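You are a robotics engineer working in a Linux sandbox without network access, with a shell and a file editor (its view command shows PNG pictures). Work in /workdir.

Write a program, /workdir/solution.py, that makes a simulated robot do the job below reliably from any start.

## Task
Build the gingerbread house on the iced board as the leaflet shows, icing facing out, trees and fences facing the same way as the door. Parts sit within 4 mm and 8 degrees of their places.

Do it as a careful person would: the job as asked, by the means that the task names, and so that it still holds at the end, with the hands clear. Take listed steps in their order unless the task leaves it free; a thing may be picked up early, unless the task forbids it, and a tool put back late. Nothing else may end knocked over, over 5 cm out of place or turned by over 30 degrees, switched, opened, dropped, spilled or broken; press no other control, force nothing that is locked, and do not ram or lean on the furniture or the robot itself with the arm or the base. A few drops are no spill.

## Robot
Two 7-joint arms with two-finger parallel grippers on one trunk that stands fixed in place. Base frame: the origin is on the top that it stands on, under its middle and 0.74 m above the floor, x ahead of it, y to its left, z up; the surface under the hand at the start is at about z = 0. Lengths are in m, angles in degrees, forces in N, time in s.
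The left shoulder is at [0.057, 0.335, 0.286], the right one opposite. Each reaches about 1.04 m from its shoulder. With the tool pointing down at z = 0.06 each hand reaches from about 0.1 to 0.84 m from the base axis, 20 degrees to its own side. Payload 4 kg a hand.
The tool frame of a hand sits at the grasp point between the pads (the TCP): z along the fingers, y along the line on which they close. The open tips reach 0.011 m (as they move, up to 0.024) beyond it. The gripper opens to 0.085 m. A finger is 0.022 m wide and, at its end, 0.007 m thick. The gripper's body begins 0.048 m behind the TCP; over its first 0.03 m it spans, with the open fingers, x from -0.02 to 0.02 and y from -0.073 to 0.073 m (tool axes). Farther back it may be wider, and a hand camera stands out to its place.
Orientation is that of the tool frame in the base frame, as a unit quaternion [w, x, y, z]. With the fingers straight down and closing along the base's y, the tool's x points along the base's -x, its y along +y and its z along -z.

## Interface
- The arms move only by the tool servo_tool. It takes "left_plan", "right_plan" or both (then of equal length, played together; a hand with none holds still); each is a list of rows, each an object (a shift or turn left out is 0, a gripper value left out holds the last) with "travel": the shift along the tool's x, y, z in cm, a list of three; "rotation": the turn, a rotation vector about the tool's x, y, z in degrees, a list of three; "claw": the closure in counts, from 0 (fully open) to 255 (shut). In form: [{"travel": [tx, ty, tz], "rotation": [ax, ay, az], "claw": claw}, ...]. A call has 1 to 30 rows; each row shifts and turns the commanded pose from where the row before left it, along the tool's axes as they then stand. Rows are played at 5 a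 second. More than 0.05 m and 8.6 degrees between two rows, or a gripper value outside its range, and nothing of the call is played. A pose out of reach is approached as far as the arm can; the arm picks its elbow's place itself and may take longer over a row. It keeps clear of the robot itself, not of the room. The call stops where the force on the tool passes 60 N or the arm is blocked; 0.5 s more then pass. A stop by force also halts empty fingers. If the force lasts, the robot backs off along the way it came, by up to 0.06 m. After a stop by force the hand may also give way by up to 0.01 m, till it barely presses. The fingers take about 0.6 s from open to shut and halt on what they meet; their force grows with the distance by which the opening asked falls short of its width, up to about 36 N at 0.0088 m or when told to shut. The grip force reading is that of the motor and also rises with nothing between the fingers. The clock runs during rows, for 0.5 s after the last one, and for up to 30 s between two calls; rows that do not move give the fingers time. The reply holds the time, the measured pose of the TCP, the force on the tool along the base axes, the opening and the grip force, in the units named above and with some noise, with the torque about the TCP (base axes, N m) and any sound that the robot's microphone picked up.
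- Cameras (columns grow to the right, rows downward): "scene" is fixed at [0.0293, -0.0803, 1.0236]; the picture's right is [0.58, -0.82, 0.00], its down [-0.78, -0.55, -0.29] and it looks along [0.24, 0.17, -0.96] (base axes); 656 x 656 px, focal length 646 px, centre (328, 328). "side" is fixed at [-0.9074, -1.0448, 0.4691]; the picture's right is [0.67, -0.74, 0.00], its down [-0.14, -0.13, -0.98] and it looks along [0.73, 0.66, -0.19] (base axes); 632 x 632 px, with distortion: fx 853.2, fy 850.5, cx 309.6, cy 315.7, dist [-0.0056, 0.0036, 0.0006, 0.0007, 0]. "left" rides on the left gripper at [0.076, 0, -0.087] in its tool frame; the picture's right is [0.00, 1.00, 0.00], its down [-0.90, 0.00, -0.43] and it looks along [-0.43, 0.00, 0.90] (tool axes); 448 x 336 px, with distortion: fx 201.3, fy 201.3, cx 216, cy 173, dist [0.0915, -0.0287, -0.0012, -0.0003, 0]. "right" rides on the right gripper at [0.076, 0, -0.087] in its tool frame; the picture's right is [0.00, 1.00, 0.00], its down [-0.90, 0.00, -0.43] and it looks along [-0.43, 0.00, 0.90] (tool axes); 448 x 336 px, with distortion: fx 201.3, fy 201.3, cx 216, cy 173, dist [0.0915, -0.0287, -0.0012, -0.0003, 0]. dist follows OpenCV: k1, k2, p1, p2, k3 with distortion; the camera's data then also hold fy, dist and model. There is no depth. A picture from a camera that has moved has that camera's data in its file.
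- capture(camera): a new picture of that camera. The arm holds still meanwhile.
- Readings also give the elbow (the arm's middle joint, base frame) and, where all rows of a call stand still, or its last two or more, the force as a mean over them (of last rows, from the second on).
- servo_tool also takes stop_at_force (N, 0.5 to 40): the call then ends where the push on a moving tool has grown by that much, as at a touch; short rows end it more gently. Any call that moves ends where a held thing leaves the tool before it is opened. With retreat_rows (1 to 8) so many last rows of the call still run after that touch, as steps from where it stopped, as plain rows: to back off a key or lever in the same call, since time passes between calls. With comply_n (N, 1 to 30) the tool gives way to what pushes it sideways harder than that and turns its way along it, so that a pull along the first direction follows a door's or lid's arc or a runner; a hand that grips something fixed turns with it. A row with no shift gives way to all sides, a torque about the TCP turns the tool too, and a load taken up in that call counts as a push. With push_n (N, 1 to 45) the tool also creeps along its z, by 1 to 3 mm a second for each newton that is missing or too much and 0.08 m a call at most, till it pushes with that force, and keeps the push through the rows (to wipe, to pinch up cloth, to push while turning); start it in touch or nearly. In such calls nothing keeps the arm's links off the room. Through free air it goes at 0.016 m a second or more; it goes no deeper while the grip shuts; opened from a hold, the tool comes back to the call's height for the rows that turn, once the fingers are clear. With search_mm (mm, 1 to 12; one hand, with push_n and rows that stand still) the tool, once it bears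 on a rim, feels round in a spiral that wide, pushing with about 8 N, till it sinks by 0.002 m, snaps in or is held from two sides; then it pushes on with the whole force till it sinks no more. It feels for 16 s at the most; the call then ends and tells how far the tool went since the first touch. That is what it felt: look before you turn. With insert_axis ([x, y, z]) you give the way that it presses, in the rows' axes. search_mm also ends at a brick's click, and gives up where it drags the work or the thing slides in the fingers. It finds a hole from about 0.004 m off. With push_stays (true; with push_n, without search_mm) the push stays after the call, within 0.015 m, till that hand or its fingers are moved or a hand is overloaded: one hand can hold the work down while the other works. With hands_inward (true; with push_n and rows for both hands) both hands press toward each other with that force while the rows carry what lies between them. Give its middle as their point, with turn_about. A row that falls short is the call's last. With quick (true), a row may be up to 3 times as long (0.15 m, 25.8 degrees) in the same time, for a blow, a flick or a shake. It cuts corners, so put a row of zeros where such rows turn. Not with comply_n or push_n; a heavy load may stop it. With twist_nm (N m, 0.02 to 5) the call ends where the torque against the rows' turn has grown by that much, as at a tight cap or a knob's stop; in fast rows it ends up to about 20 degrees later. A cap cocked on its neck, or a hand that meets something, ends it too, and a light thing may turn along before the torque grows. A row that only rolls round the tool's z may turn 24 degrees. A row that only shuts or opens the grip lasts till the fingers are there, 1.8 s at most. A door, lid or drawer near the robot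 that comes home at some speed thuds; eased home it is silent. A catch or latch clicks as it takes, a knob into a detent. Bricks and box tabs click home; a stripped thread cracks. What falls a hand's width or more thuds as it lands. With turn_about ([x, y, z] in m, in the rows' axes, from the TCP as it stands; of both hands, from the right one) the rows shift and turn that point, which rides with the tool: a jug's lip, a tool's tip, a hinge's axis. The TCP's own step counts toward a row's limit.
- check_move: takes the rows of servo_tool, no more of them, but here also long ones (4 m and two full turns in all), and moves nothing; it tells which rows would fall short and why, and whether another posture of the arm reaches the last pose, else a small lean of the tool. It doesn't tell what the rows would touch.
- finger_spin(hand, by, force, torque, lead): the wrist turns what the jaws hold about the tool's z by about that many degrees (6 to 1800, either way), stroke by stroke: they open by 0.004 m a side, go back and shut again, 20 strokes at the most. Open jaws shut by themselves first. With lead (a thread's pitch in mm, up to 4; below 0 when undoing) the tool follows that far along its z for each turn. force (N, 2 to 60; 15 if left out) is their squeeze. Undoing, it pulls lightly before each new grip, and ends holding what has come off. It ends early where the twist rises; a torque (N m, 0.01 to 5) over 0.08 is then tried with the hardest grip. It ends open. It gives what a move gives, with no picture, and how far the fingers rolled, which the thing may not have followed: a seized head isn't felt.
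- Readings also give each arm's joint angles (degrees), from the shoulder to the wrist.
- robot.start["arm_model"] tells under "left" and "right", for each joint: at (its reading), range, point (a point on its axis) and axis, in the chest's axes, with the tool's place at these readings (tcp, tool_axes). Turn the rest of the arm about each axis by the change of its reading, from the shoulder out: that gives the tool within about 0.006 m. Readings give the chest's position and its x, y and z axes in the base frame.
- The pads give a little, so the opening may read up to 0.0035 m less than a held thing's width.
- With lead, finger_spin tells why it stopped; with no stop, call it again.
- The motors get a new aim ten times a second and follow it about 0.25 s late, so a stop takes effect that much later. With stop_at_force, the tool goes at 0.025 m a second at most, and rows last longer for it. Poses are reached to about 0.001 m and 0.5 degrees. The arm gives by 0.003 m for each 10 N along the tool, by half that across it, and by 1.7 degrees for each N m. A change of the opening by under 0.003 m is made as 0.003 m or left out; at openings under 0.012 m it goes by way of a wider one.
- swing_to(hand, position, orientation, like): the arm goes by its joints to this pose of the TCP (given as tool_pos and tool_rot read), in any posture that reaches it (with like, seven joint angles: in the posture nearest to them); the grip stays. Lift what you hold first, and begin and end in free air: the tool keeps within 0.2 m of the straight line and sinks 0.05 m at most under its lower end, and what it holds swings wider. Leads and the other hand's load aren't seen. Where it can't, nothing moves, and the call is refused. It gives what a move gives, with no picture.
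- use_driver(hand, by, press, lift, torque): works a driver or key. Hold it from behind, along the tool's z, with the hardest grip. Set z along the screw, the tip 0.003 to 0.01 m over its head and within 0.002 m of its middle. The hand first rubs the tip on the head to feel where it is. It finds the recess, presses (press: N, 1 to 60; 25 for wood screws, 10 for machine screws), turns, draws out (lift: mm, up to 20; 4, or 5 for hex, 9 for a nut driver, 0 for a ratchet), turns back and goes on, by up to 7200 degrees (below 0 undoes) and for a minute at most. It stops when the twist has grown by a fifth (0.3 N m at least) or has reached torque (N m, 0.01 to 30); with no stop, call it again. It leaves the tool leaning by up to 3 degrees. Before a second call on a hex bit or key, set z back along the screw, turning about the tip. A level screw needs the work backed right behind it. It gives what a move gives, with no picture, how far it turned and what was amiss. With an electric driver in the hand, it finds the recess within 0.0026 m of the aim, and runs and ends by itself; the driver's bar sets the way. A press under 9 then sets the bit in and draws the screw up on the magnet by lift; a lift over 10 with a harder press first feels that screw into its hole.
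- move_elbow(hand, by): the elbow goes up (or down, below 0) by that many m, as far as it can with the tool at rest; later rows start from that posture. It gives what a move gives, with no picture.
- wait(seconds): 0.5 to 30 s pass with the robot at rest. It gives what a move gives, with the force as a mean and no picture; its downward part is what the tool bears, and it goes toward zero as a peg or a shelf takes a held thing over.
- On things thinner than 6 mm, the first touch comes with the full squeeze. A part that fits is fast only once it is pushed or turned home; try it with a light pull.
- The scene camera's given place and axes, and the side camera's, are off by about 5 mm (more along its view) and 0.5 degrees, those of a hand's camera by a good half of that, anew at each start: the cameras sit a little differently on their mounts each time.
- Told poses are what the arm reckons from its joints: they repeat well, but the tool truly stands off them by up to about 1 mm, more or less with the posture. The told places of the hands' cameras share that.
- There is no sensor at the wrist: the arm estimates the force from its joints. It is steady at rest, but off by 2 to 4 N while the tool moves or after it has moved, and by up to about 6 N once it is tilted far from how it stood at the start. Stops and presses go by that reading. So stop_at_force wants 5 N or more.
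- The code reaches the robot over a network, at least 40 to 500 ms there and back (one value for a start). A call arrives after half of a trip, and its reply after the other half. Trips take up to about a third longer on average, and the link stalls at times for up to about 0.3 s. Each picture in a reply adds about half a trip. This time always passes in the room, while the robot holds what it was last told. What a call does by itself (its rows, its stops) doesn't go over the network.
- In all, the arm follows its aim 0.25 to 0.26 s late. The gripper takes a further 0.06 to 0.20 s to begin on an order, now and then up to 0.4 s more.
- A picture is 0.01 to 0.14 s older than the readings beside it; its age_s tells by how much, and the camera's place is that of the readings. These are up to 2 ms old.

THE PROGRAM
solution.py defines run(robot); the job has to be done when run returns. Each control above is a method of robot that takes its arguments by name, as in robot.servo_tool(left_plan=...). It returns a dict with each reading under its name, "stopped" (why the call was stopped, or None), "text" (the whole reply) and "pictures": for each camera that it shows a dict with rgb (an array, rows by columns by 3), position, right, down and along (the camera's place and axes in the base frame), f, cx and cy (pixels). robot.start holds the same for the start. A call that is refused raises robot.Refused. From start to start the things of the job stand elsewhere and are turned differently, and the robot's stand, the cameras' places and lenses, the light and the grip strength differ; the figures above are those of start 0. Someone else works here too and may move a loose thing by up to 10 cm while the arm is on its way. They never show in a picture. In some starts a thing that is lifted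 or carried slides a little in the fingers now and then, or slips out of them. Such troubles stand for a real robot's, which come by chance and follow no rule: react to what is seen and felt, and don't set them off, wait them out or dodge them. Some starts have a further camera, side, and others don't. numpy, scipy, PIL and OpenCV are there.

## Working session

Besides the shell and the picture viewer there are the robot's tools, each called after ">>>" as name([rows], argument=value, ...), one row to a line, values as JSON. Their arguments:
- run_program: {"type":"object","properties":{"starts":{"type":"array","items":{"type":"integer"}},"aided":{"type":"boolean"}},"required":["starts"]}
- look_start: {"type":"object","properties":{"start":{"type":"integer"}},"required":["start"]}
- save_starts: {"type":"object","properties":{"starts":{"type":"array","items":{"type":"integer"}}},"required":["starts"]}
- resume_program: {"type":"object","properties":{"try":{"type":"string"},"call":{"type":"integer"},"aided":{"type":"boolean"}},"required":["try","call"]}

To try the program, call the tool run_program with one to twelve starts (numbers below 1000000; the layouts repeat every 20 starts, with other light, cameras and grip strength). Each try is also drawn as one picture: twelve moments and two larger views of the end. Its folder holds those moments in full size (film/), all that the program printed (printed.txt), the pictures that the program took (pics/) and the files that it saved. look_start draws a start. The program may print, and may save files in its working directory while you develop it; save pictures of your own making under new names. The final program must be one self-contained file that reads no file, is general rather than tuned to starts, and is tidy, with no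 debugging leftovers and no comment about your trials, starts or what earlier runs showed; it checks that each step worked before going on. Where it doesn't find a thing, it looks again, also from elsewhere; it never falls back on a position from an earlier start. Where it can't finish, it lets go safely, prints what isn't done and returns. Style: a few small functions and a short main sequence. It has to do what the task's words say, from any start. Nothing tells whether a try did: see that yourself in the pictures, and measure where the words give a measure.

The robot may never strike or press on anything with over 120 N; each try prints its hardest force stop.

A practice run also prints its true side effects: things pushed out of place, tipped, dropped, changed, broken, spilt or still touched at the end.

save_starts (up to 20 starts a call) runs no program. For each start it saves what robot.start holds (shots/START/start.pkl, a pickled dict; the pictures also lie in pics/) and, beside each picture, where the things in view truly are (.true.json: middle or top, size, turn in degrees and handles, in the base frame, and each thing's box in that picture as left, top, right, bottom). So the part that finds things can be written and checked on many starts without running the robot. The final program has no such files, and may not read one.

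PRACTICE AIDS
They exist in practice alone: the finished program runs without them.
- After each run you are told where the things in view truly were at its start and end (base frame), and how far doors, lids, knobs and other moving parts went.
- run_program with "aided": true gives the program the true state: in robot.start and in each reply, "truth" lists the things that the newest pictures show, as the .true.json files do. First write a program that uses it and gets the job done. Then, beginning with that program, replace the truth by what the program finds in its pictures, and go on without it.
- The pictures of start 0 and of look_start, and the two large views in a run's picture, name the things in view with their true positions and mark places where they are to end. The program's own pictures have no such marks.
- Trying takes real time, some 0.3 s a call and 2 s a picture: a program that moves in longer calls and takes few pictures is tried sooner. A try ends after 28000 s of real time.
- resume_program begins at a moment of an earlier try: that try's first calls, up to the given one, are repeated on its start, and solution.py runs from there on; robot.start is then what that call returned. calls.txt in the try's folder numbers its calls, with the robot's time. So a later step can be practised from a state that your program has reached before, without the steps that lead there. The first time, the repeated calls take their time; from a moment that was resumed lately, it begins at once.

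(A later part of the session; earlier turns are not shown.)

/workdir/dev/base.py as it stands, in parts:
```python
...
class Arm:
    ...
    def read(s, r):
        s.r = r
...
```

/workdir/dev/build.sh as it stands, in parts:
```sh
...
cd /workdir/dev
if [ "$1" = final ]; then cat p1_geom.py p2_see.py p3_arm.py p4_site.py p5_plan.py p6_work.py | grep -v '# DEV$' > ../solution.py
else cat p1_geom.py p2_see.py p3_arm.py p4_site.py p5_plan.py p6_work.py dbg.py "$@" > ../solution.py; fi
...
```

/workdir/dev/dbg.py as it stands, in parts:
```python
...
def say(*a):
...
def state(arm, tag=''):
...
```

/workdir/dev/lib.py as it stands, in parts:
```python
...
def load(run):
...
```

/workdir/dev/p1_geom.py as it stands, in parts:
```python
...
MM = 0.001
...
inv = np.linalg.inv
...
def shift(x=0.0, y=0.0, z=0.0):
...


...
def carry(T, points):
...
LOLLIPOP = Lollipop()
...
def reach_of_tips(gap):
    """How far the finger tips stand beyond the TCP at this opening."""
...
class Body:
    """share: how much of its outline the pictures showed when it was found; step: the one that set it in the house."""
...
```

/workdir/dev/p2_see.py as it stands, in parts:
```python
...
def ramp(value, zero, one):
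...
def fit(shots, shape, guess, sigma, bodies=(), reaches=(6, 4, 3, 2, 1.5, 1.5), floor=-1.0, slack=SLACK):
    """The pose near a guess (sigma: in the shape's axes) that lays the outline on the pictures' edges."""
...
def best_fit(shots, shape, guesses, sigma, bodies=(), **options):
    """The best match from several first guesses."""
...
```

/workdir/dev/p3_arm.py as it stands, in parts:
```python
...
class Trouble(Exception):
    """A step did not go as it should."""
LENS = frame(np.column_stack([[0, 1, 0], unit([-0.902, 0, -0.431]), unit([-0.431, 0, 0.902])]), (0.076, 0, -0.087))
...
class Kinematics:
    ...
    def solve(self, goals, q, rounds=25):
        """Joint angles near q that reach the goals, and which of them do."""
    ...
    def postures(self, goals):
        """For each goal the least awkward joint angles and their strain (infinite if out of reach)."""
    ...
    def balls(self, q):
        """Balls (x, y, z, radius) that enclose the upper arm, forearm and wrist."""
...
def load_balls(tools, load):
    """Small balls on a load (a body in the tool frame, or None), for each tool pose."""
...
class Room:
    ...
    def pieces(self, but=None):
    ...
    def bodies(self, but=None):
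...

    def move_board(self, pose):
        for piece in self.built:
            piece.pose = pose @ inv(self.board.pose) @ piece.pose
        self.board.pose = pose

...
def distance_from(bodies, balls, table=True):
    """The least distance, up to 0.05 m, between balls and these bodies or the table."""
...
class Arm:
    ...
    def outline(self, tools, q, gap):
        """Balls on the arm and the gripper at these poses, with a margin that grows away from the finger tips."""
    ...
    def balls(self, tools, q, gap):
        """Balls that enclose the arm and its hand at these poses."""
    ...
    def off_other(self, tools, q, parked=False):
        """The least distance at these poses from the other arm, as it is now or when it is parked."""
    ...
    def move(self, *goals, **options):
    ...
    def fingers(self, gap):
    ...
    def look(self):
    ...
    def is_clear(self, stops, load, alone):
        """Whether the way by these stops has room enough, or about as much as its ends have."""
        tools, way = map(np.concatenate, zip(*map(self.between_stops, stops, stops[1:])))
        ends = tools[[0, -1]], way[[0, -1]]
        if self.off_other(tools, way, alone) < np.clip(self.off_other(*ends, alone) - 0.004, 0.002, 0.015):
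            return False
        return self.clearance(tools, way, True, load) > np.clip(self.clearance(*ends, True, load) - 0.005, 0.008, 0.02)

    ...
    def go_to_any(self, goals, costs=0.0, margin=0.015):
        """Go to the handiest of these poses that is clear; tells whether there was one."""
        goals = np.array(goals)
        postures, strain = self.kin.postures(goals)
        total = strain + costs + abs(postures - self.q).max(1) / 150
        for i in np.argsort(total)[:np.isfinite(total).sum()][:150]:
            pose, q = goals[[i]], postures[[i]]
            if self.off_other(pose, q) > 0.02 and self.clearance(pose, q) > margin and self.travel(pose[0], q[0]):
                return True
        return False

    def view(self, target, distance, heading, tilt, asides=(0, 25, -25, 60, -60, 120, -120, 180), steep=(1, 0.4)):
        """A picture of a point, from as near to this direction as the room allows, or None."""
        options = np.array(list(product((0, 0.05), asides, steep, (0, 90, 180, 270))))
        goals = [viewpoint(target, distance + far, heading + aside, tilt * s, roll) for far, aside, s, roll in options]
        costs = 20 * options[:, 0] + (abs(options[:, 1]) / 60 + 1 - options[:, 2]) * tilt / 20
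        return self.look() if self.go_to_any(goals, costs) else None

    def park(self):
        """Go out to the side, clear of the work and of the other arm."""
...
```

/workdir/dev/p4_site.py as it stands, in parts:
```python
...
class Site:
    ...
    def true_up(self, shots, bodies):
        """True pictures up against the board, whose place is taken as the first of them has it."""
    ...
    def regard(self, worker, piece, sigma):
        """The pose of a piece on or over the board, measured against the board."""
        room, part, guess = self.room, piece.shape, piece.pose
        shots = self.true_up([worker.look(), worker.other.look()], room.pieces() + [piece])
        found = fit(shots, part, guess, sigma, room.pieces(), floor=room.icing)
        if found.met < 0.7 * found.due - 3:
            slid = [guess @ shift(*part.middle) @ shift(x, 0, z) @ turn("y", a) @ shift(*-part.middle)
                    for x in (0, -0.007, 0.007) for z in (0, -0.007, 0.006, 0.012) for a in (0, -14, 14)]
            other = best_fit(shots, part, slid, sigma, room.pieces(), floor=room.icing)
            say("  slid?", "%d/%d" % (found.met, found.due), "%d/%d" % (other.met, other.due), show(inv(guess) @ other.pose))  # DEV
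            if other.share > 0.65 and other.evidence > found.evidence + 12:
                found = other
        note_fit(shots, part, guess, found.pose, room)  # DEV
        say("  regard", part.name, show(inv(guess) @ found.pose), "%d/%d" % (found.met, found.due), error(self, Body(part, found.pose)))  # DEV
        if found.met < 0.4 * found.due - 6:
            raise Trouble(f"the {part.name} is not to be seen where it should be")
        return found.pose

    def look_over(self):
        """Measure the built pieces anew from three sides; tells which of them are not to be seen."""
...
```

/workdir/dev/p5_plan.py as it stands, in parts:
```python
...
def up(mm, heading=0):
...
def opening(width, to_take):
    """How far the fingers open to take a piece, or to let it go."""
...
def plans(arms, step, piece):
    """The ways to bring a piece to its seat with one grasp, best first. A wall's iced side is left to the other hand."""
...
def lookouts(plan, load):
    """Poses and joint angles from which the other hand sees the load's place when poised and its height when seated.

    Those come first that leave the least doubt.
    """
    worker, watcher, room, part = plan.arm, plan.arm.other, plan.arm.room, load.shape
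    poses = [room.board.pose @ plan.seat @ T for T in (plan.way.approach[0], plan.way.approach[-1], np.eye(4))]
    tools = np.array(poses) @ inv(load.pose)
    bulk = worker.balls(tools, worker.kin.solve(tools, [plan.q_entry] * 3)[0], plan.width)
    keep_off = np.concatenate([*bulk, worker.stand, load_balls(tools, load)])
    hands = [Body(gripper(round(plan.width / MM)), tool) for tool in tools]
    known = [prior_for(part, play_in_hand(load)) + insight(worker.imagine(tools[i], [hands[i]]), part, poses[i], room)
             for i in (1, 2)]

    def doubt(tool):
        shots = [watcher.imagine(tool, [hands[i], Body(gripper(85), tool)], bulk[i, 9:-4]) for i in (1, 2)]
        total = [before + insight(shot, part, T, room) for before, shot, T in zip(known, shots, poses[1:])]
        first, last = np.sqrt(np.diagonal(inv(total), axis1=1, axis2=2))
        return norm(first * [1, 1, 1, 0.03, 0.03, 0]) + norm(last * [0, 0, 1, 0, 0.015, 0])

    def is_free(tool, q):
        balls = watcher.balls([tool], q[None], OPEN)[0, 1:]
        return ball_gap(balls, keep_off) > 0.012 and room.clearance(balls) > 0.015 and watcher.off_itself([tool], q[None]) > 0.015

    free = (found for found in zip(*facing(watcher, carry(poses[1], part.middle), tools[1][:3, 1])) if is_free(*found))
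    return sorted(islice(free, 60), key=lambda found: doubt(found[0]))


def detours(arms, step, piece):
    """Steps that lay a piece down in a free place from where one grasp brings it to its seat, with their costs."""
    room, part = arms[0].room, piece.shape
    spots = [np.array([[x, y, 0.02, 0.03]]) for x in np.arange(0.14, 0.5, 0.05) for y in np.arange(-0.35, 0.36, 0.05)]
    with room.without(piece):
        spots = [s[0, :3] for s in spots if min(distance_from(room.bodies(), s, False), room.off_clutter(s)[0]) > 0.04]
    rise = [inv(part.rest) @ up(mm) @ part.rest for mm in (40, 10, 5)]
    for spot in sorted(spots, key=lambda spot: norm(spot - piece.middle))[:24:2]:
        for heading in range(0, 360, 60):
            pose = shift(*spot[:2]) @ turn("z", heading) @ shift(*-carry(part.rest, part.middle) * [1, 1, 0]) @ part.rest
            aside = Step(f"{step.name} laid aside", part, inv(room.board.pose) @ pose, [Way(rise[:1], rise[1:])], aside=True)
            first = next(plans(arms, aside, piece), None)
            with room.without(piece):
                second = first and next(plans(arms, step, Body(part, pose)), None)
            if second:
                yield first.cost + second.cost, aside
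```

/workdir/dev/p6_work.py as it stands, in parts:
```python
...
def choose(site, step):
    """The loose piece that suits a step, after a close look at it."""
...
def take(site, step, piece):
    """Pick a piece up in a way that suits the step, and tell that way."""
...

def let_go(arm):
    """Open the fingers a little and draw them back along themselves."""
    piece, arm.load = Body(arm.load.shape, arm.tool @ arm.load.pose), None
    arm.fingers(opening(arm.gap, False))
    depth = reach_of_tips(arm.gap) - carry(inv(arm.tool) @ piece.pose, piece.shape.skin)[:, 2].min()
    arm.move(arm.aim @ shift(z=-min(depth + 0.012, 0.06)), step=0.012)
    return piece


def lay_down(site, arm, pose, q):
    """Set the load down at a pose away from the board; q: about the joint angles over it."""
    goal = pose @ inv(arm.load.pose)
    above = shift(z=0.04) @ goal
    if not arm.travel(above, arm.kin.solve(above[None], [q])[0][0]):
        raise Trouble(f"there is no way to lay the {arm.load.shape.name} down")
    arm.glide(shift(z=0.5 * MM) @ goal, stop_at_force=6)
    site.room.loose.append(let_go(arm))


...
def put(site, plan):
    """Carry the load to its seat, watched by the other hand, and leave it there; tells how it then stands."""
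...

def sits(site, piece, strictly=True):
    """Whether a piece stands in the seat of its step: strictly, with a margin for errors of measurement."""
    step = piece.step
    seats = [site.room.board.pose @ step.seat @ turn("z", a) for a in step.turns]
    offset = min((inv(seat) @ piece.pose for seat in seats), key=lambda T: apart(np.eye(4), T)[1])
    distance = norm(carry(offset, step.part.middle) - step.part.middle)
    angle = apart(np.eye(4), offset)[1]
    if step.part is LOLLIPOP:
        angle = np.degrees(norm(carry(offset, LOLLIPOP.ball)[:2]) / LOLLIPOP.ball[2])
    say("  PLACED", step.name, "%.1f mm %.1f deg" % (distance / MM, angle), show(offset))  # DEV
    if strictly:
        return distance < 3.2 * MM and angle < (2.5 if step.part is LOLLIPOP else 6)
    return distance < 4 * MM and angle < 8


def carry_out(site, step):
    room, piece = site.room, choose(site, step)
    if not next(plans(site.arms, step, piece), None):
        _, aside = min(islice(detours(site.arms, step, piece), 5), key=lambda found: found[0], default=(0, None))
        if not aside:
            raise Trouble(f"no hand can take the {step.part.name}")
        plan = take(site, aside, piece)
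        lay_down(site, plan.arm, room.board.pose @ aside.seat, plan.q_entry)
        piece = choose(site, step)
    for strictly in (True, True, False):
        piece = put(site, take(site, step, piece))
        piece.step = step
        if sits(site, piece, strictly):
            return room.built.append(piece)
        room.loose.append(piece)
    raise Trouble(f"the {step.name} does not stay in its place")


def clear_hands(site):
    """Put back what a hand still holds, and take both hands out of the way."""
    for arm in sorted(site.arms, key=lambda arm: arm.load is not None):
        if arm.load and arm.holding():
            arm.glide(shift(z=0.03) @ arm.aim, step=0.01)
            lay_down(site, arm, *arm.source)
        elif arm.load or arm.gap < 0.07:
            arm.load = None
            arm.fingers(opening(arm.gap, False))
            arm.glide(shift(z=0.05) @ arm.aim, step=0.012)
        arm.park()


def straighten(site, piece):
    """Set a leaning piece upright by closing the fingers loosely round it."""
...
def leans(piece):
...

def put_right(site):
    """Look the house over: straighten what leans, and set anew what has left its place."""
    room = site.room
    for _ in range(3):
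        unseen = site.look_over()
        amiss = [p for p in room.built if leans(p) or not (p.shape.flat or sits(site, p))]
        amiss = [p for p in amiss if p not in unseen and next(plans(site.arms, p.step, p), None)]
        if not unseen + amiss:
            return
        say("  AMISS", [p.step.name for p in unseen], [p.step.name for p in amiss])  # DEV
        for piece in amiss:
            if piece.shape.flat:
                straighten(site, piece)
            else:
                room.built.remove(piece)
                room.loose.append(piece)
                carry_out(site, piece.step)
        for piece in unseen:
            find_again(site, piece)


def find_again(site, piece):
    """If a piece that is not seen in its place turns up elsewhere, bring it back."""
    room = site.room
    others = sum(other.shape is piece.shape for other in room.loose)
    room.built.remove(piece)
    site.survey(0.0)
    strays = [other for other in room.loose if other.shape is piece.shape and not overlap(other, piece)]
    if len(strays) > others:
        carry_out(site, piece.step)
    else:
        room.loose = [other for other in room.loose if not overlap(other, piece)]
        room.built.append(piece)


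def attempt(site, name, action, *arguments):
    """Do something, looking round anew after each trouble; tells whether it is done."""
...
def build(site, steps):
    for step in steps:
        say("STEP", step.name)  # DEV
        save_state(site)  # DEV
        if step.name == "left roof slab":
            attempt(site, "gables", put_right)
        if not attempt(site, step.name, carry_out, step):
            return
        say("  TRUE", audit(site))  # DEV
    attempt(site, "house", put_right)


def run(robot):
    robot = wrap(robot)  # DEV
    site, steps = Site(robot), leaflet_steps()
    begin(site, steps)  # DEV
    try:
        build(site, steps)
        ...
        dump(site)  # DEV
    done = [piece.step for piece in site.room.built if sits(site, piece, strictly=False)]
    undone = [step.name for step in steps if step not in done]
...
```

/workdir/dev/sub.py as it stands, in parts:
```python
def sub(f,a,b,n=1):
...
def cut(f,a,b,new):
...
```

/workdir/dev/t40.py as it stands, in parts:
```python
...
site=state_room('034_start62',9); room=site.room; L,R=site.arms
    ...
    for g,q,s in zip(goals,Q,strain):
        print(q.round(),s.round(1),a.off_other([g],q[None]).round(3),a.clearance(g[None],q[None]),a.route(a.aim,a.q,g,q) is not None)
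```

```bash
cd /workdir/dev; mkdir -p old/034; cp p?_*.py dbg.py old/034/; cat > e20.py <<'E'
exec(open('sub.py').read())
sub('p5_plan.py','''    rise = [inv(part.rest) @ up(mm) @ part.rest for mm in (40, 10, 5)]
''','''    rest = np.eye(4) if part.flat else part.rest
    rise = [inv(rest) @ up(mm) @ rest for mm in (40, 10, 5)]
''')
sub('p5_plan.py','''shift(*-carry(part.rest, part.middle) * [1, 1, 0]) @ part.rest
            aside''','''shift(*-carry(rest, part.middle) * [1, 1, 0]) @ rest
            aside''')
sub('p5_plan.py','''    tools = np.array(poses) @ inv(load.pose)
    bulk = worker.balls(tools, worker.kin.solve(tools, [plan.q_entry] * 3)[0], plan.width)
    keep_off = np.concatenate([*bulk, worker.stand, load_balls(tools, load)])
''','''    tools = np.array(poses) @ inv(load.pose)
    tools = np.r_[tools, [tools[2] @ shift(z=-0.04)]]
    bulk = worker.balls(tools, worker.kin.solve(tools, [plan.q_entry] * 4)[0], plan.width)
    keep_off = np.concatenate([*bulk, worker.stand, load_balls(tools[:3], load)])
''')
sub('p3_arm.py','''        if self.off_other(tools, way, alone) < np.clip(self.off_other(*ends, alone) - 0.004, 0.002, 0.015):
''','''        least = min(0.002, self.off_other(tools[:1], way[:1], alone) - 0.001)
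        if self.off_other(tools, way, alone) < np.clip(self.off_other(*ends, alone) - 0.004, least, 0.015):
''')
sub('p3_arm.py','''        for i in np.argsort(total)[:np.isfinite(total).sum()][:150]:
            pose, q = goals[[i]], postures[[i]]
            if self.off_other(pose, q) > 0.02 and''','''        least = min(0.02, self.other.off_other([self.other.tool], self.other.q[None], True) - 0.005)
        for i in np.argsort(total)[:np.isfinite(total).sum()][:150]:
            pose, q = goals[[i]], postures[[i]]
            if self.off_other(pose, q) > least and''')
sub('p3_arm.py','''        costs = 20 * options[:, 0] + (abs(options[:, 1]) / 60 + 1 - options[:, 2]) * tilt / 20
''','''        costs = 20 * options[:, 0] + (abs(options[:, 1]) / 60 + 1 - options[:, 2]) * tilt / 20
        sights = [np.linspace([*target, 0], [*(goal @ LENS)[:3, 3], 0], 16) for goal in goals]
        costs += [4 * ramp(distance_from([self.room.post], sight, False), 0.018, 0) for sight in sights]
''')
sub('p4_site.py','''        shots = self.true_up([worker.look(), worker.other.look()], room.pieces() + [piece])
        found = fit(shots, part, guess, sigma, room.pieces(), floor=room.icing)
''','''        shots = self.true_up([worker.look(), worker.other.look()], room.pieces(piece) + [piece])
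        found = fit(shots, part, guess, sigma, room.pieces(piece), floor=room.icing)
''')
sub('p4_site.py','''best_fit(shots, part, slid, sigma, room.pieces(), floor''','''best_fit(shots, part, slid, sigma, room.pieces(piece), floor''')
cut('p6_work.py','def let_go(arm):','def lay_down','''def let_go(arm):
    """Open the fingers a little, and for the lollipop as much more as there is room for; then draw them back."""
    piece, arm.load = Body(arm.load.shape, arm.tool @ arm.load.pose), None
    wider = [arm.gap + mm * MM for mm in (12, 10, 8) if piece.shape is LOLLIPOP]
    wider = [gap for gap in wider if distance_from(arm.room.bodies(), arm.outline([arm.tool], arm.q[None], gap)) > 0.4 * MM]
    arm.room.loose.append(piece)
    arm.fingers(max([opening(arm.gap, False), *wider]))
    state(arm, "open")  # DEV
    depth = reach_of_tips(arm.gap) - carry(inv(arm.tool) @ piece.pose, piece.shape.skin)[:, 2].min()
    arm.move(arm.aim @ shift(z=-min(depth + 0.012, 0.06)), step=0.002 if piece.shape is LOLLIPOP else 0.012)
    return piece


''')
sub('p6_work.py','def lay_down(site, arm, pose, q):','def lay_down(arm, pose, q):')
sub('p6_work.py','    site.room.loose.append(let_go(arm))\n','    let_go(arm)\n')
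sub('p6_work.py','lay_down(site, arm, *arm.source)','lay_down(arm, *arm.source)')
sub('p6_work.py','''def sits(site, piece, strictly=True):
    """Whether a piece stands in the seat of its step: strictly, with a margin for errors of measurement."""
    step = piece.step
''','''def sits(site, step, piece, strictly=True):
    """Whether a piece stands in the seat of a step: strictly, with a margin for errors of measurement."""
''')
cut('p6_work.py','def carry_out(site, step):','def clear_hands','''def can_take(site, step, piece):
    return next(plans(site.arms, step, piece), None) is not None


def lay_aside(site, step, piece):
    """Lay a piece down where a hand can take it as the step needs it."""
    _, aside = min(islice(detours(site.arms, step, piece), 5), key=lambda found: found[0], default=(0, None))
    if not aside:
        raise Trouble(f"no hand can take the {step.part.name}")
    plan = take(site, aside, piece)
    lay_down(plan.arm, site.room.board.pose @ aside.seat, plan.q_entry)


def set_in_place(site, step, piece):
    """Bring a piece to its seat, and set it anew while it does not sit well and can be taken again."""
    for _ in range(3):
        piece = put(site, take(site, step, piece))
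        if sits(site, step, piece) or not can_take(site, step, piece):
            break
    return piece


def carry_out(site, step, piece=None):
    """Do a step with this piece, or with one that suits it unless that is in its seat already."""
    if piece is None:
        piece = choose(site, step)
        if sits(site, step, piece, strictly=False):
            return site.room.build_in(piece, step)
        if not can_take(site, step, piece):
            lay_aside(site, step, piece)
            piece = choose(site, step)
    piece = set_in_place(site, step, piece)
    if not sits(site, step, piece, strictly=False):
        raise Trouble(f"the {step.name} does not stay in its place")
    site.room.build_in(piece, step)


''')
cut('p6_work.py','def put_right(site):','def find_again','''def put_right(site, steps):
    """Look over what these steps have built: straighten what leans, and set anew what has left its place."""
    room = site.room
    for _ in range(3):
        for step in steps:
            if not any(piece.step is step for piece in room.built):
                carry_out(site, step)
        unseen = site.look_over()
        amiss = [p for p in room.built if leans(p) or not (p.shape.flat or sits(site, p.step, p))]
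        amiss = [p for p in amiss if p not in unseen and can_take(site, p.step, p)]
        if not unseen + amiss:
            return
        say("  AMISS", [p.step.name for p in unseen], [p.step.name for p in amiss])  # DEV
        for piece in amiss:
            if piece.shape.flat:
                straighten(site, piece)
            else:
                room.built.remove(piece)
                room.loose.append(piece)
                carry_out(site, piece.step, piece)
        for piece in unseen:
            find_again(site, piece)


''')
sub('p6_work.py','''    for step in steps:
        say("STEP"''','''    for done, step in enumerate(steps):
        say("STEP"''')
sub('p6_work.py','attempt(site, "gables", put_right)','attempt(site, "gables", put_right, steps[:done])')
sub('p6_work.py','attempt(site, "house", put_right)','attempt(site, "house", put_right, steps)')
sub('p6_work.py','if sits(site, piece, strictly=False)]','if sits(site, piece.step, piece, strictly=False)]')
sub('p3_arm.py','''    def move_board(self, pose):''','''    def build_in(self, piece, step):
        piece.step = step
        self.loose.remove(piece)
        self.built.append(piece)

    def move_board(self, pose):''')
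E
python e20.py; sed -i 's/a.route(a.aim,a.q,g,q) is not None)/a.route(a.aim,a.q,g,q) is not None, a.other.off_other([a.other.tool],a.other.q[None],True))/' t40.py; python t40.py | tail -4; sed -n '/^def can_take/,/^def clear_hands/p' p6_work.py >/dev/null; ./build.sh
```

```text
[-63.   3.  -0. 113.   0.  64.  63.] 0.0 0.008 0.05 True -0.003218326095311169
[-63.   3.  -0. 113.   0.  64. 108.] 0.0 0.008 0.05 True -0.003218326095311169
[-112.    7.  -54.  112.    6.   64.  146.] 0.2 0.006 0.05 True -0.003218326095311169
[  16.   10.   90.  115.  -11.   66. -145.] 0.4 0.002 0.05 False -0.003218326095311169
1997 ../solution.py
```

>>> run_program(starts=[52,66,62,56,57,58,59,60], aided=true)

```text
start 52: the program ran to its end; ended at 1442 s after 745 calls; force stops 0; side effects: none; picture: runs/041_start52/film.png
truly, at the start (base frame, m): iced board middle [0.29, 0.116, 0.009], turned -85.0 degrees; door gable middle [0.41, 0.31, 0.059], turned -90.0 degrees; window gable middle [0.41, 0.45, 0.059], turned -90.0 degrees; gingerbread wall middle [0.35, 0.45, 0.038], turned -90.0 degrees; biscuit tree middle [0.295, -0.061, 0.041], turned -100.0 degrees; biscuit fence middle [0.231, -0.079, 0.025], turned -100.0 degrees; gingerbread wall middle [0.35, 0.31, 0.038], turned -90.0 degrees; biscuit tree middle [0.282, -0.136, 0.041], turned -100.0 degrees; biscuit fence middle [0.214, -0.177, 0.025], turned -100.0 degrees; red lollipop middle [0.091, -0.003, 0.008], turned -165.0 degrees; roof slab middle [0.084, 0.474, 0.012], turned 154.0 degrees; roof slab middle [0.251, 0.278, 0.012], turned -85.0 degrees; biscuit chimney middle [0.137, -0.137, 0.019], turned 9.0 degrees; gingerbread leaflet middle [0.553, 0.067, 0.133], turned -90.0 degrees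; biscuit rack middle [0.252, -0.133, 0.009], turned -100.0 degrees; biscuit rack middle [0.38, 0.38, 0.009], turned -90.0 degrees
truly, at the end (base frame, m): iced board middle [0.29, 0.116, 0.009], turned -85.0 degrees; door gable middle [0.28, 0.115, 0.059], turned -85.0 degrees; window gable middle [0.37, 0.122, 0.059], turned 95.0 degrees; gingerbread wall middle [0.329, 0.078, 0.038], turned 5.0 degrees; biscuit tree middle [0.232, 0.176, 0.041], turned -84.0 degrees; biscuit fence middle [0.192, 0.16, 0.025], turned -85.0 degrees; gingerbread wall middle [0.321, 0.16, 0.038], turned -175.0 degrees; biscuit tree middle [0.244, 0.045, 0.041], turned -85.0 degrees; biscuit fence middle [0.201, 0.056, 0.025], turned -85.0 degrees; red lollipop middle [0.241, 0.085, 0.04], turned 75.0 degrees; roof slab middle [0.329, 0.085, 0.098], turned -85.0 degrees; roof slab middle [0.322, 0.153, 0.098], turned -85.0 degrees; biscuit chimney middle [0.326, 0.119, 0.128], turned 95.0 degrees; white piston middle [0.225, -0.63, 0.014], turned -90.0 degrees; press foot middle [0.315, -0.52, 0.013], turned -90.0 degrees; piston rod middle [0.225, -0.39, 0.05], turned -90.0 degrees
left roof slab: the roof slab is not where it was
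1229 #626 p158   !! right stopped in row 4 (right hand): the force on the tool changed by as much as was asked
1442 #745 p195 cpu 281
The house is built.

start 66: the program ran to its end; ended at 1318 s after 679 calls; force stops 0; side effects: none; picture: runs/041_start66/film.png
truly, at the start (base frame, m): iced board middle [0.4, -0.019, 0.009], turned -88.0 degrees; door gable middle [0.468, 0.196, 0.059], turned -94.0 degrees; window gable middle [0.478, 0.336, 0.059], turned -94.0 degrees; gingerbread wall middle [0.418, 0.34, 0.038], turned -94.0 degrees; biscuit tree middle [0.39, -0.171, 0.041], turned -83.0 degrees; biscuit fence middle [0.334, -0.206, 0.025], turned -83.0 degrees; gingerbread wall middle [0.408, 0.2, 0.038], turned -94.0 degrees; biscuit tree middle [0.4, -0.246, 0.041], turned -83.0 degrees; biscuit fence middle [0.347, -0.305, 0.025], turned -83.0 degrees; red lollipop middle [0.515, -0.367, 0.008], turned -70.0 degrees; roof slab middle [0.208, 0.293, 0.012], turned 158.0 degrees; roof slab middle [0.275, 0.15, 0.012], turned -93.0 degrees; biscuit chimney middle [0.224, -0.209, 0.019], turned 50.0 degrees; biscuit rack middle [0.443, 0.268, 0.009], turned -94.0 degrees; gingerbread leaflet middle [0.628, 0.01, 0.133], turned -90.0 degrees; biscuit rack middle [0.37, -0.252, 0.009], turned -83.0 degrees
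truly, at the end (base frame, m): iced board middle [0.4, -0.019, 0.009], turned -88.0 degrees; door gable middle [0.39, -0.019, 0.059], turned -88.0 degrees; window gable middle [0.48, -0.017, 0.059], turned 92.0 degrees; gingerbread wall middle [0.436, -0.059, 0.038], turned 2.0 degrees; biscuit tree middle [0.346, 0.045, 0.041], turned -88.0 degrees; biscuit fence middle [0.304, 0.03, 0.025], turned -88.0 degrees; gingerbread wall middle [0.434, 0.024, 0.038], turned -178.0 degrees; biscuit tree middle [0.351, -0.087, 0.041], turned -88.0 degrees; biscuit fence middle [0.308, -0.074, 0.025], turned -88.0 degrees; red lollipop middle [0.349, -0.047, 0.04], turned 61.0 degrees; roof slab middle [0.437, -0.053, 0.098], turned 91.0 degrees; roof slab middle [0.433, 0.016, 0.098], turned -89.0 degrees; biscuit chimney middle [0.435, -0.018, 0.128], turned 91.0 degrees; piston rod middle [0.275, -0.54, 0.05], turned -90.0 degrees; star disc middle [0.275, -0.468, 0.033], turned -90.0 degrees; parts holder middle [0.275, -0.5, 0.016], turned -90.0 degrees
1057 #546 p123   !! right stopped in row 3 (right hand): the force on the tool changed by as much as was asked
1318 #679 p160 cpu 176
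The house is built.

start 62: the program ran to its end; ended at 1547 s after 718 calls; force stops 0; side effects: none; picture: runs/041_start62/film.png
truly, at the start (base frame, m): iced board middle [0.228, -0.131, 0.009], turned -97.0 degrees; door gable middle [0.353, 0.076, 0.059], turned -96.0 degrees; window gable middle [0.367, 0.216, 0.059], turned -96.0 degrees; gingerbread wall middle [0.307, 0.222, 0.038], turned -96.0 degrees; biscuit tree middle [0.297, -0.314, 0.041], turned -102.0 degrees; biscuit fence middle [0.233, -0.33, 0.025], turned -102.0 degrees; gingerbread wall middle [0.293, 0.082, 0.038], turned -96.0 degrees; biscuit tree middle [0.282, -0.389, 0.041], turned -102.0 degrees; biscuit fence middle [0.213, -0.428, 0.025], turned -102.0 degrees; red lollipop middle [0.429, -0.382, 0.008], turned 82.0 degrees; roof slab middle [0.157, 0.186, 0.012], turned -88.0 degrees; roof slab middle [0.169, 0.042, 0.012], turned -83.0 degrees; biscuit chimney middle [0.056, -0.204, 0.019], turned 21.0 degrees; gingerbread leaflet middle [0.519, -0.117, 0.133], turned -92.0 degrees; chilled dough log middle [0.315, -0.55, 0.04], turned -90.0 degrees; biscuit rack middle [0.252, -0.385, 0.009], turned -102.0 degrees
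truly, at the end (base frame, m): iced board middle [0.228, -0.131, 0.009], turned -97.0 degrees; door gable middle [0.218, -0.129, 0.059], turned -97.0 degrees; window gable middle [0.308, -0.142, 0.059], turned 83.0 degrees; gingerbread wall middle [0.258, -0.177, 0.038], turned -7.0 degrees; biscuit tree middle [0.184, -0.059, 0.041], turned -97.0 degrees; biscuit fence middle [0.142, -0.067, 0.025], turned -97.0 degrees; gingerbread wall middle [0.269, -0.095, 0.038], turned 173.0 degrees; biscuit tree middle [0.168, -0.19, 0.041], turned -98.0 degrees; biscuit fence middle [0.128, -0.17, 0.025], turned -97.0 degrees; red lollipop middle [0.173, -0.15, 0.04], turned 66.0 degrees; roof slab middle [0.259, -0.17, 0.098], turned -98.0 degrees; roof slab middle [0.266, -0.101, 0.098], turned -98.0 degrees; biscuit chimney middle [0.263, -0.135, 0.128], turned 82.0 degrees; piston rod middle [0.175, -0.64, 0.05], turned -90.0 degrees; star disc middle [0.175, -0.568, 0.033], turned -90.0 degrees; clear barrel middle [0.315, -0.64, 0.05], turned -90.0 degrees
1547 #718 p169 cpu 493
The house is built.

start 56: the program ran to its end; ended at 1188 s after 645 calls; force stops 0; side effects: none; picture: runs/041_start56/film.png
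truly, at the start (base frame, m): iced board middle [0.39, -0.044, 0.009], turned -91.0 degrees; door gable middle [0.454, 0.166, 0.059], turned -92.0 degrees; window gable middle [0.459, 0.305, 0.059], turned -92.0 degrees; gingerbread wall middle [0.4, 0.308, 0.038], turned -92.0 degrees; biscuit tree middle [0.467, -0.194, 0.041], turned -90.0 degrees; biscuit fence middle [0.407, -0.222, 0.025], turned -90.0 degrees; gingerbread wall middle [0.394, 0.168, 0.038], turned -92.0 degrees; biscuit tree middle [0.467, -0.27, 0.041], turned -90.0 degrees; biscuit fence middle [0.406, -0.322, 0.025], turned -90.0 degrees; red lollipop middle [0.314, -0.324, 0.008], turned -138.0 degrees; roof slab middle [0.254, 0.315, 0.012], turned -149.0 degrees; roof slab middle [0.216, 0.149, 0.012], turned -78.0 degrees; biscuit chimney middle [0.195, -0.222, 0.019], turned -53.0 degrees; biscuit rack middle [0.437, -0.272, 0.009], turned -90.0 degrees; gingerbread leaflet middle [0.627, -0.051, 0.133], turned -89.0 degrees; biscuit rack middle [0.427, 0.237, 0.009], turned -92.0 degrees
truly, at the end (base frame, m): iced board middle [0.39, -0.044, 0.009], turned -91.0 degrees; door gable middle [0.38, -0.044, 0.059], turned -91.0 degrees; window gable middle [0.471, -0.046, 0.059], turned 89.0 degrees; gingerbread wall middle [0.425, -0.086, 0.038], turned -1.0 degrees; biscuit tree middle [0.34, 0.023, 0.041], turned -91.0 degrees; biscuit fence middle [0.297, 0.01, 0.025], turned -91.0 degrees; gingerbread wall middle [0.426, -0.004, 0.038], turned 179.0 degrees; biscuit tree middle [0.337, -0.109, 0.041], turned -91.0 degrees; biscuit fence middle [0.295, -0.094, 0.025], turned -91.0 degrees; red lollipop middle [0.338, -0.069, 0.04], turned 89.0 degrees; roof slab middle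 [0.425, -0.079, 0.098], turned -92.0 degrees; roof slab middle [0.426, -0.011, 0.098], turned -92.0 degrees; biscuit chimney middle [0.427, -0.045, 0.128], turned -92.0 degrees; piston rod middle [0.275, -0.54, 0.05], turned -90.0 degrees; star disc middle [0.275, -0.468, 0.033], turned -90.0 degrees; parts holder middle [0.275, -0.5, 0.016], turned -90.0 degrees
1188 #645 p156 cpu 187
The house is built.

start 57: the program ran to its end; ended at 1423 s after 679 calls; force stops 0; side effects: none; picture: runs/041_start57/film.png
truly, at the start (base frame, m): iced board middle [0.361, -0.039, 0.009], turned 90.0 degrees; door gable middle [0.436, 0.171, 0.059], turned -95.0 degrees; window gable middle [0.447, 0.311, 0.059], turned -95.0 degrees; gingerbread wall middle [0.387, 0.316, 0.038], turned -95.0 degrees; biscuit tree middle [0.336, -0.202, 0.041], turned -87.0 degrees; biscuit fence middle [0.278, -0.233, 0.025], turned -87.0 degrees; gingerbread wall middle [0.376, 0.176, 0.038], turned -95.0 degrees; biscuit tree middle [0.34, -0.278, 0.041], turned -87.0 degrees; biscuit fence middle [0.283, -0.333, 0.025], turned -87.0 degrees; red lollipop middle [0.186, -0.069, 0.008], turned -96.0 degrees; roof slab middle [0.252, 0.349, 0.012], turned -40.0 degrees; roof slab middle [0.145, 0.097, 0.012], turned 172.0 degrees; biscuit chimney middle [0.423, -0.343, 0.019], turned 70.0 degrees; biscuit rack middle [0.412, 0.244, 0.009], turned -95.0 degrees; gingerbread leaflet middle [0.599, 0.007, 0.133], turned -87.0 degrees; biscuit rack middle [0.31, -0.282, 0.009], turned -87.0 degrees
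truly, at the end (base frame, m): iced board middle [0.361, -0.039, 0.009], turned 90.0 degrees; door gable middle [0.371, -0.04, 0.059], turned 90.0 degrees; window gable middle [0.281, -0.039, 0.059], turned -90.0 degrees; gingerbread wall middle [0.326, 0.003, 0.038], turned 179.0 degrees; biscuit tree middle [0.413, -0.106, 0.041], turned 89.0 degrees; biscuit fence middle [0.455, -0.093, 0.025], turned 90.0 degrees; gingerbread wall middle [0.326, -0.081, 0.038], turned 0.0 degrees; biscuit tree middle [0.413, 0.026, 0.041], turned 90.0 degrees; biscuit fence middle [0.456, 0.011, 0.025], turned 90.0 degrees; red lollipop middle [0.413, -0.014, 0.04], turned -31.0 degrees; roof slab middle [0.327, -0.005, 0.098], turned -91.0 degrees; roof slab middle [0.326, -0.074, 0.098], turned 89.0 degrees; biscuit chimney middle [0.325, -0.04, 0.128], turned 89.0 degrees; piston rod middle [0.275, -0.54, 0.05], turned -90.0 degrees; star disc middle [0.275, -0.468, 0.033], turned -90.0 degrees; parts holder middle [0.275, -0.5, 0.016], turned -90.0 degrees
1082 #524 p119   !! left stopped in row 1 (left hand): the force on the tool changed by as much as was asked; 
1423 #679 p160 cpu 366
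The house is built.

start 58: the program ran to its end; ended at 1274 s after 620 calls; force stops 0; side effects: none; picture: runs/041_start58/film.png
truly, at the start (base frame, m): iced board middle [0.39, -0.131, 0.009], turned -98.0 degrees; door gable middle [0.46, 0.107, 0.059], turned -95.0 degrees; window gable middle [0.472, 0.247, 0.059], turned -95.0 degrees; gingerbread wall middle [0.412, 0.252, 0.038], turned -95.0 degrees; biscuit tree middle [0.448, -0.32, 0.041], turned -90.0 degrees; biscuit fence middle [0.388, -0.348, 0.025], turned -90.0 degrees; gingerbread wall middle [0.4, 0.113, 0.038], turned -95.0 degrees; biscuit tree middle [0.448, -0.396, 0.041], turned -90.0 degrees; biscuit fence middle [0.388, -0.448, 0.025], turned -90.0 degrees; red lollipop middle [0.291, -0.36, 0.008], turned 130.0 degrees; roof slab middle [0.175, 0.224, 0.012], turned 179.0 degrees; roof slab middle [0.158, -0.003, 0.012], turned -127.0 degrees; biscuit chimney middle [0.177, -0.314, 0.019], turned 47.0 degrees; biscuit rack middle [0.418, -0.398, 0.009], turned -90.0 degrees; biscuit rack middle [0.436, 0.18, 0.009], turned -95.0 degrees; chilled dough log middle [0.415, -0.55, 0.04], turned -90.0 degrees
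truly, at the end (base frame, m): iced board middle [0.39, -0.131, 0.009], turned -98.0 degrees; door gable middle [0.38, -0.13, 0.059], turned -98.0 degrees; window gable middle [0.469, -0.142, 0.059], turned 82.0 degrees; gingerbread wall middle [0.419, -0.177, 0.038], turned -8.0 degrees; biscuit tree middle [0.348, -0.058, 0.041], turned -98.0 degrees; biscuit fence middle [0.305, -0.065, 0.025], turned -98.0 degrees; gingerbread wall middle [0.431, -0.095, 0.038], turned 172.0 degrees; biscuit tree middle [0.329, -0.189, 0.041], turned -98.0 degrees; biscuit fence middle [0.29, -0.169, 0.025], turned -98.0 degrees; red lollipop middle [0.335, -0.149, 0.04], turned 50.0 degrees; roof slab middle [0.42, -0.17, 0.098], turned -98.0 degrees; roof slab middle [0.429, -0.102, 0.098], turned -98.0 degrees; biscuit chimney middle [0.425, -0.136, 0.128], turned 82.0 degrees; piston rod middle [0.275, -0.64, 0.05], turned -90.0 degrees; star disc middle [0.275, -0.568, 0.033], turned -90.0 degrees; parts holder middle [0.275, -0.6, 0.016], turned -90.0 degrees
1274 #620 p156 cpu 178
The house is built.

start 59: the program ran to its end; ended at 1235 s after 635 calls; force stops 0; side effects: none; picture: runs/041_start59/film.png
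truly, at the start (base frame, m): iced board middle [0.399, -0.038, 0.009], turned -89.0 degrees; door gable middle [0.455, 0.176, 0.059], turned -98.0 degrees; window gable middle [0.474, 0.315, 0.059], turned -98.0 degrees; gingerbread wall middle [0.415, 0.323, 0.038], turned -98.0 degrees; biscuit tree middle [0.415, -0.182, 0.041], turned -90.0 degrees; biscuit fence middle [0.355, -0.21, 0.025], turned -90.0 degrees; gingerbread wall middle [0.395, 0.185, 0.038], turned -98.0 degrees; biscuit tree middle [0.415, -0.258, 0.041], turned -90.0 degrees; biscuit fence middle [0.355, -0.31, 0.025], turned -90.0 degrees; red lollipop middle [0.236, -0.383, 0.008], turned 136.0 degrees; roof slab middle [0.28, 0.329, 0.012], turned 100.0 degrees; roof slab middle [0.274, 0.128, 0.012], turned -71.0 degrees; biscuit chimney middle [0.17, -0.195, 0.019], turned -98.0 degrees; biscuit rack middle [0.385, -0.26, 0.009], turned -90.0 degrees; gingerbread leaflet middle [0.629, -0.03, 0.133], turned -90.0 degrees; chilled dough log middle [0.415, -0.45, 0.04], turned -90.0 degrees
truly, at the end (base frame, m): iced board middle [0.399, -0.044, 0.009], turned -91.0 degrees; door gable middle [0.389, -0.043, 0.059], turned -91.0 degrees; window gable middle [0.479, -0.045, 0.059], turned 89.0 degrees; gingerbread wall middle [0.434, -0.086, 0.038], turned -1.0 degrees; biscuit tree middle [0.348, 0.023, 0.041], turned -91.0 degrees; biscuit fence middle [0.306, 0.01, 0.025], turned -90.0 degrees; gingerbread wall middle [0.435, -0.002, 0.038], turned 179.0 degrees; biscuit tree middle [0.346, -0.109, 0.041], turned -91.0 degrees; biscuit fence middle [0.304, -0.094, 0.025], turned -91.0 degrees; red lollipop middle [0.347, -0.069, 0.04], turned 59.0 degrees; roof slab middle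 [0.434, -0.078, 0.098], turned 89.0 degrees; roof slab middle [0.435, -0.01, 0.098], turned -91.0 degrees; biscuit chimney middle [0.435, -0.044, 0.128], turned -91.0 degrees; piston rod middle [0.275, -0.54, 0.05], turned -90.0 degrees; star disc middle [0.275, -0.468, 0.033], turned -90.0 degrees; parts holder middle [0.275, -0.5, 0.016], turned -90.0 degrees
 353 #173 p48   !! right stopped in row 4 (right hand): the held thing left the tool; the commanded pose is no
1235 #635 p160 cpu 187
The house is built.

start 60: the program ran to its end; ended at 1365 s after 683 calls; force stops 0; side effects: none; picture: runs/041_start60/film.png
truly, at the start (base frame, m): iced board middle [0.346, 0.009, 0.009], turned -92.0 degrees; door gable middle [0.467, 0.25, 0.059], turned -86.0 degrees; window gable middle [0.458, 0.39, 0.059], turned -86.0 degrees; gingerbread wall middle [0.398, 0.386, 0.038], turned -86.0 degrees; biscuit tree middle [0.42, -0.169, 0.041], turned -115.0 degrees; biscuit fence middle [0.353, -0.169, 0.025], turned -115.0 degrees; gingerbread wall middle [0.407, 0.247, 0.038], turned -86.0 degrees; biscuit tree middle [0.387, -0.238, 0.041], turned -115.0 degrees; biscuit fence middle [0.311, -0.26, 0.025], turned -115.0 degrees; red lollipop middle [0.184, -0.1, 0.008], turned 176.0 degrees; roof slab middle [0.218, 0.361, 0.012], turned -126.0 degrees; roof slab middle [0.193, 0.206, 0.012], turned -164.0 degrees; biscuit chimney middle [0.487, -0.165, 0.019], turned -147.0 degrees; gingerbread leaflet middle [0.629, 0.02, 0.133], turned -90.0 degrees; biscuit rack middle [0.359, -0.227, 0.009], turned -115.0 degrees; biscuit rack middle [0.433, 0.318, 0.009], turned -86.0 degrees
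truly, at the end (base frame, m): iced board middle [0.346, 0.009, 0.009], turned -92.0 degrees; door gable middle [0.336, 0.009, 0.059], turned -92.0 degrees; window gable middle [0.426, 0.005, 0.059], turned 87.0 degrees; gingerbread wall middle [0.38, -0.034, 0.038], turned -2.0 degrees; biscuit tree middle [0.297, 0.077, 0.041], turned -92.0 degrees; biscuit fence middle [0.254, 0.065, 0.025], turned -92.0 degrees; gingerbread wall middle [0.383, 0.049, 0.038], turned 178.0 degrees; biscuit tree middle [0.291, -0.056, 0.041], turned -92.0 degrees; biscuit fence middle [0.25, -0.039, 0.025], turned -92.0 degrees; red lollipop middle [0.293, -0.015, 0.04], turned 71.0 degrees; roof slab middle [0.38, -0.027, 0.098], turned -93.0 degrees; roof slab middle [0.383, 0.041, 0.098], turned 87.0 degrees; biscuit chimney middle [0.382, 0.007, 0.128], turned -93.0 degrees; piston rod middle [0.275, -0.49, 0.05], turned -90.0 degrees; white piston middle [0.275, -0.73, 0.014], turned -90.0 degrees; press foot middle [0.365, -0.62, 0.013], turned -90.0 degrees
1365 #683 p167 cpu 203
The house is built.
```

```bash
cd /workdir/runs; sed -n '/STEP left wall/,/STEP right wall/p' 041_start59/say.txt | cut -c1-190 | grep -v "  board" | head -50; grep "  board" 041_start59/say.txt | cut -c1-70 | awk 'NR<30'
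```

```text
 260 #130 p42 STEP left wall
 281 #139 p43   refit wall [ 0.   2.4 -0.1] ypr [-0.1 -0.1 -0. ] 120/151 err [ 2.5 -0.8  0.2] tilt 0
 281 #139 p43   face True icing 0.29 red 0.00
 281 #139 p43   PLACED left wall 184.4 mm 81.1 deg [  35.5 -180.9   -0.2] ypr [81.1 -0.  -0. ]
 281 #139 p43   plan right cost 5.2 tilt 0 [ 0.  -0.  60.9] ypr [-180.    0. -180.] [57. 51.  1. 63. -1. 66. 26.] [ 37.  35.  -7.  88.   5.  57. -20.]
 313 #149 p44   refit wall [0.2 0.  0. ] ypr [ 0.3  0.  -0. ] 75/77 err [ 0.1 -0.7  0.3] tilt 0
 316 #150 p44     [around] [-0.1  0.2 -0.7] ypr [-0.   0.1 -0. ] F=[-1.9, -0.7, 1.0] gap=22.7 grip=0.0
 319 #153 p44     pinch 0.0006666666666666666 0.0067 0.2
 321 #155 p44     pinch 0.0006666666666666666 0.0067 3.0
 321 #155 p44     [shut] [-0.1  0.  -0.4] ypr [-0.   0.   0.1] F=[-1.9, -0.8, 0.9] gap=6.7 grip=3.0
 323 #156 p44     [lifted] [-0.2  0.1 -0.5] ypr [-0.   0.1 -0. ] F=[-1.4, -0.6, 0.8] gap=6.7 grip=2.6
 328 #159 p44     [entry] [-0.  -0.2  0. ] ypr [ 0.2  0.  -0. ] F=[-0.9, 0.3, -0.4] gap=6.7 grip=2.8
 343 #163 p44   watch [0.04 0.25 0.01] [  -7.   49.   -2.   90.  -42.   63. -141.]
 343 #165 p46   regard wall [ 0.8  1.2 -0.2] ypr [-0.  -0.3 -0. ] 90/100 err [-0.4 -0.9  0.3] tilt 1
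 343 #165 p46     at [-0.3  0.3 84.8] ypr [24.8 -0.3 -0. ] F [-0.9, 0.3, -0.4] grip 2.8
 348 #168 p48   regard wall [-2.9  0.5 -0.7] ypr [ 0.   1.5 -0. ] 109/114 err [-0.4 -1.   0.6] tilt 3
 348 #168 p48     at [-1.7 -4.5 18.1] ypr [ 0.9  1.5 -0.1] F [-1.8, 2.2, 1.1] grip 4.8
 351 #172 p48     [poised] [ 0.1 -0.5  0.3] ypr [-0.1  0.2  0.4] F=[-1.4, 3.1, 0.7] gap=8.0 grip=4.7
 353 #173 p48   !! right stopped in row 4 (right hand): the held thing left the tool; the commanded pose is now the measured one []
 353 #173 p48     [in] [0. 0. 0.] ypr [ 0.  0. -0.] F=[-1.1, 0.5, 0.6] gap=6.7 grip=3.2
 353 #175 p50   regard wall [-0.1  1.1  1.5] ypr [-0.   0.1 -0. ] 78/78 err [-0.2 -1.3  0.3] tilt 1
 353 #175 p50     at [ 0.8 -1.1 11.8] ypr [1.  0.  0.1] F [-1.1, 0.5, 0.6] grip 3.2
 353 #175 p50   MISSED
 355 #178 p52   regard wall [0.2 1.2 0.3] ypr [-0.  -0.1 -0. ] 90/105 err [-1.  -1.3  0. ] tilt 1
 355 #178 p52     at [-0.7 -1.4 18.6] ypr [ 0.1  0.  -0. ] F [-2.1, -0.3, -0.9] grip 2.4
 356 #179 p52     [poised] [ 0.1 -0.6  0.1] ypr [-0.1  0.   0. ] F=[-1.5, -0.1, 0.1] gap=6.7 grip=2.5
 357 #180 p52     [in] [ 0.3 -0.9 -0.3] ypr [-0.1  0.   0. ] F=[-1.8, -0.3, 1.3] gap=6.7 grip=2.5
 357 #182 p54   regard wall [0.  0.9 0.1] ypr [-0.  -0.2 -0. ] 69/72 err [-0.5 -0.1  0.8] tilt 0
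 357 #182 p54     at [ 0.1 -0.2  8.3] ypr [ 0.1 -0.2 -0. ] F [-1.8, -0.3, 1.3] grip 2.5
 358 #183 p54     [seated] [ 0.1 -1.2 -0.4] ypr [-0.1 -0.2  0. ] F=[-1.7, 0.0, 1.0] gap=6.7 grip=2.6
 358 #185 p56   regard wall [0.3 1.  0.2] ypr [-0.   0.2 -0. ] 58/68 err [-1.2 -0.9  1. ] tilt 0
 358 #185 p56     at [ 0.6 -0.7  0.5] ypr [ 0.1 -0.  -0. ] F [-1.7, 0.0, 1.0] grip 2.6
 360 #186 p56     [open] [ 0.2 -1.1 -0.4] ypr [-0.1 -0.2  0. ] F=[-1.6, 0.3, 1.4] gap=12.8 grip=0.1
 361 #189 p58   regard wall [-0.2  0.7 -0.4] ypr [ 0.1 -0.2  0.4] 124/124 err [-0.9 -1.4  0.5] tilt 0
 361 #189 p58   PLACED left wall 0.5 mm 0.5 deg [0.6 0.1 0. ] ypr [ 0.1 -0.2  0.4]
 361 #189 p58   PLACED left wall 0.5 mm 0.5 deg [0.6 0.1 0. ] ypr [ 0.1 -0.2  0.4]
 361 #189 p58   TRUE ga[0 1 1]/0 ga[1 0 1]/0 wa[0 1 0]/0
 361 #189 p58 STEP right wall
 179 #70 p22   board [-0.7  0.   0. ] ypr [ 0. -0.  0.] [('404/404', '
 181 #73 p24   board [0.1 0.2 0. ] ypr [-0. -0.  0.] [('396/396', '[ 0
 187 #80 p26   board [0. 0. 0.] ypr [-0. -0.  0.] [('393/393', '[0. 0.
 189 #83 p28   board [-0.1 -0.3 -0. ] ypr [ 0. -0.  0.] [('372/372', '
 192 #87 p30   board [0.1 0.2 0. ] ypr [ 0. -0. -0.] [('411/411', '[0.
 250 #116 p34   board [ 0.5  0.  -0. ] ypr [ 0.  0. -0.] [('322/322', 
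 252 #119 p36   board [-0.1 -0.1 -0. ] ypr [-0.  0.  0.] [('290/290', 
 256 #123 p38   board [-0.  -0.1 -0. ] ypr [ 0.  0. -0.] [('230/230', 
 257 #126 p40   board [ 0.2 -0.  -0. ] ypr [ 0.  0. -0.] [('213/216', 
 260 #130 p42   board [-0.4  0.3 -0. ] ypr [-0.  0.  0.] [('334/334', 
 343 #165 p46   board [ 0.9 -0.7  0. ] ypr [-0.1 -0.  -0. ] [('201/201
 348 #168 p48   board [ 2.3  0.3 -0. ] ypr [-0.6 -0.  -0. ] [('138/141
 353 #175 p50   board [ 3.4  0.  -0. ] ypr [-1. -0. -0.] [('126/129', 
 355 #178 p52   board [ 0.2 -0.3  0. ] ypr [ 0. -0. -0.] [('131/132', 
 357 #182 p54   board [-0.4  0.2  0. ] ypr [-0. -0. -0.] [('117/117', 
 358 #185 p56   board [ 0.4 -0.1  0. ] ypr [ 0. -0. -0.] [('102/102', 
 361 #189 p58   board [-0.1  0.2  0. ] ypr [ 0. -0. -0.] [('161/161', 
 427 #215 p62   board [-1.1  0.5  0. ] ypr [-0.1  0.  -0. ] [('215/215
 432 #218 p64   board [0.1 0.1 0. ] ypr [0. 0. 0.] [('128/129', '[0.  
 437 #225 p66   board [-0.   0.2 -0. ] ypr [0. 0. 0.] [('113/113', '[ 
 438 #228 p68   board [ 0.1  0.  -0. ] ypr [0. 0. 0.] [('82/82', '[-0.
 441 #232 p70   board [-0.2 -0.1  0. ] ypr [-0.  0.  0.] [('145/145', 
 480 #246 p73   board [ 0.8 -0.9  0. ] ypr [-0. -0. -0.] [('250/250', 
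 557 #296 p77   board [-0.6  0.1  0. ] ypr [ 0. -0.  0.] [('64/64', '[
 560 #299 p79   board [ 0.2  0.2 -0. ] ypr [-0. -0.  0.] [('59/59', '[
 567 #308 p81   board [ 0.  0. -0.] ypr [ 0. -0. -0.] [('93/93', '[ 0.
 640 #338 p85   board [ 0.5 -0.1  0. ] ypr [0.1 0.  0. ] [('103/103', 
 643 #341 p87   board [0.2 0.  0. ] ypr [-0.  0.  0.] [('101/101', '[-
 650 #349 p89   board [-0.1 -0.  -0. ] ypr [0. 0. 0.] [('135/135', '[-
```

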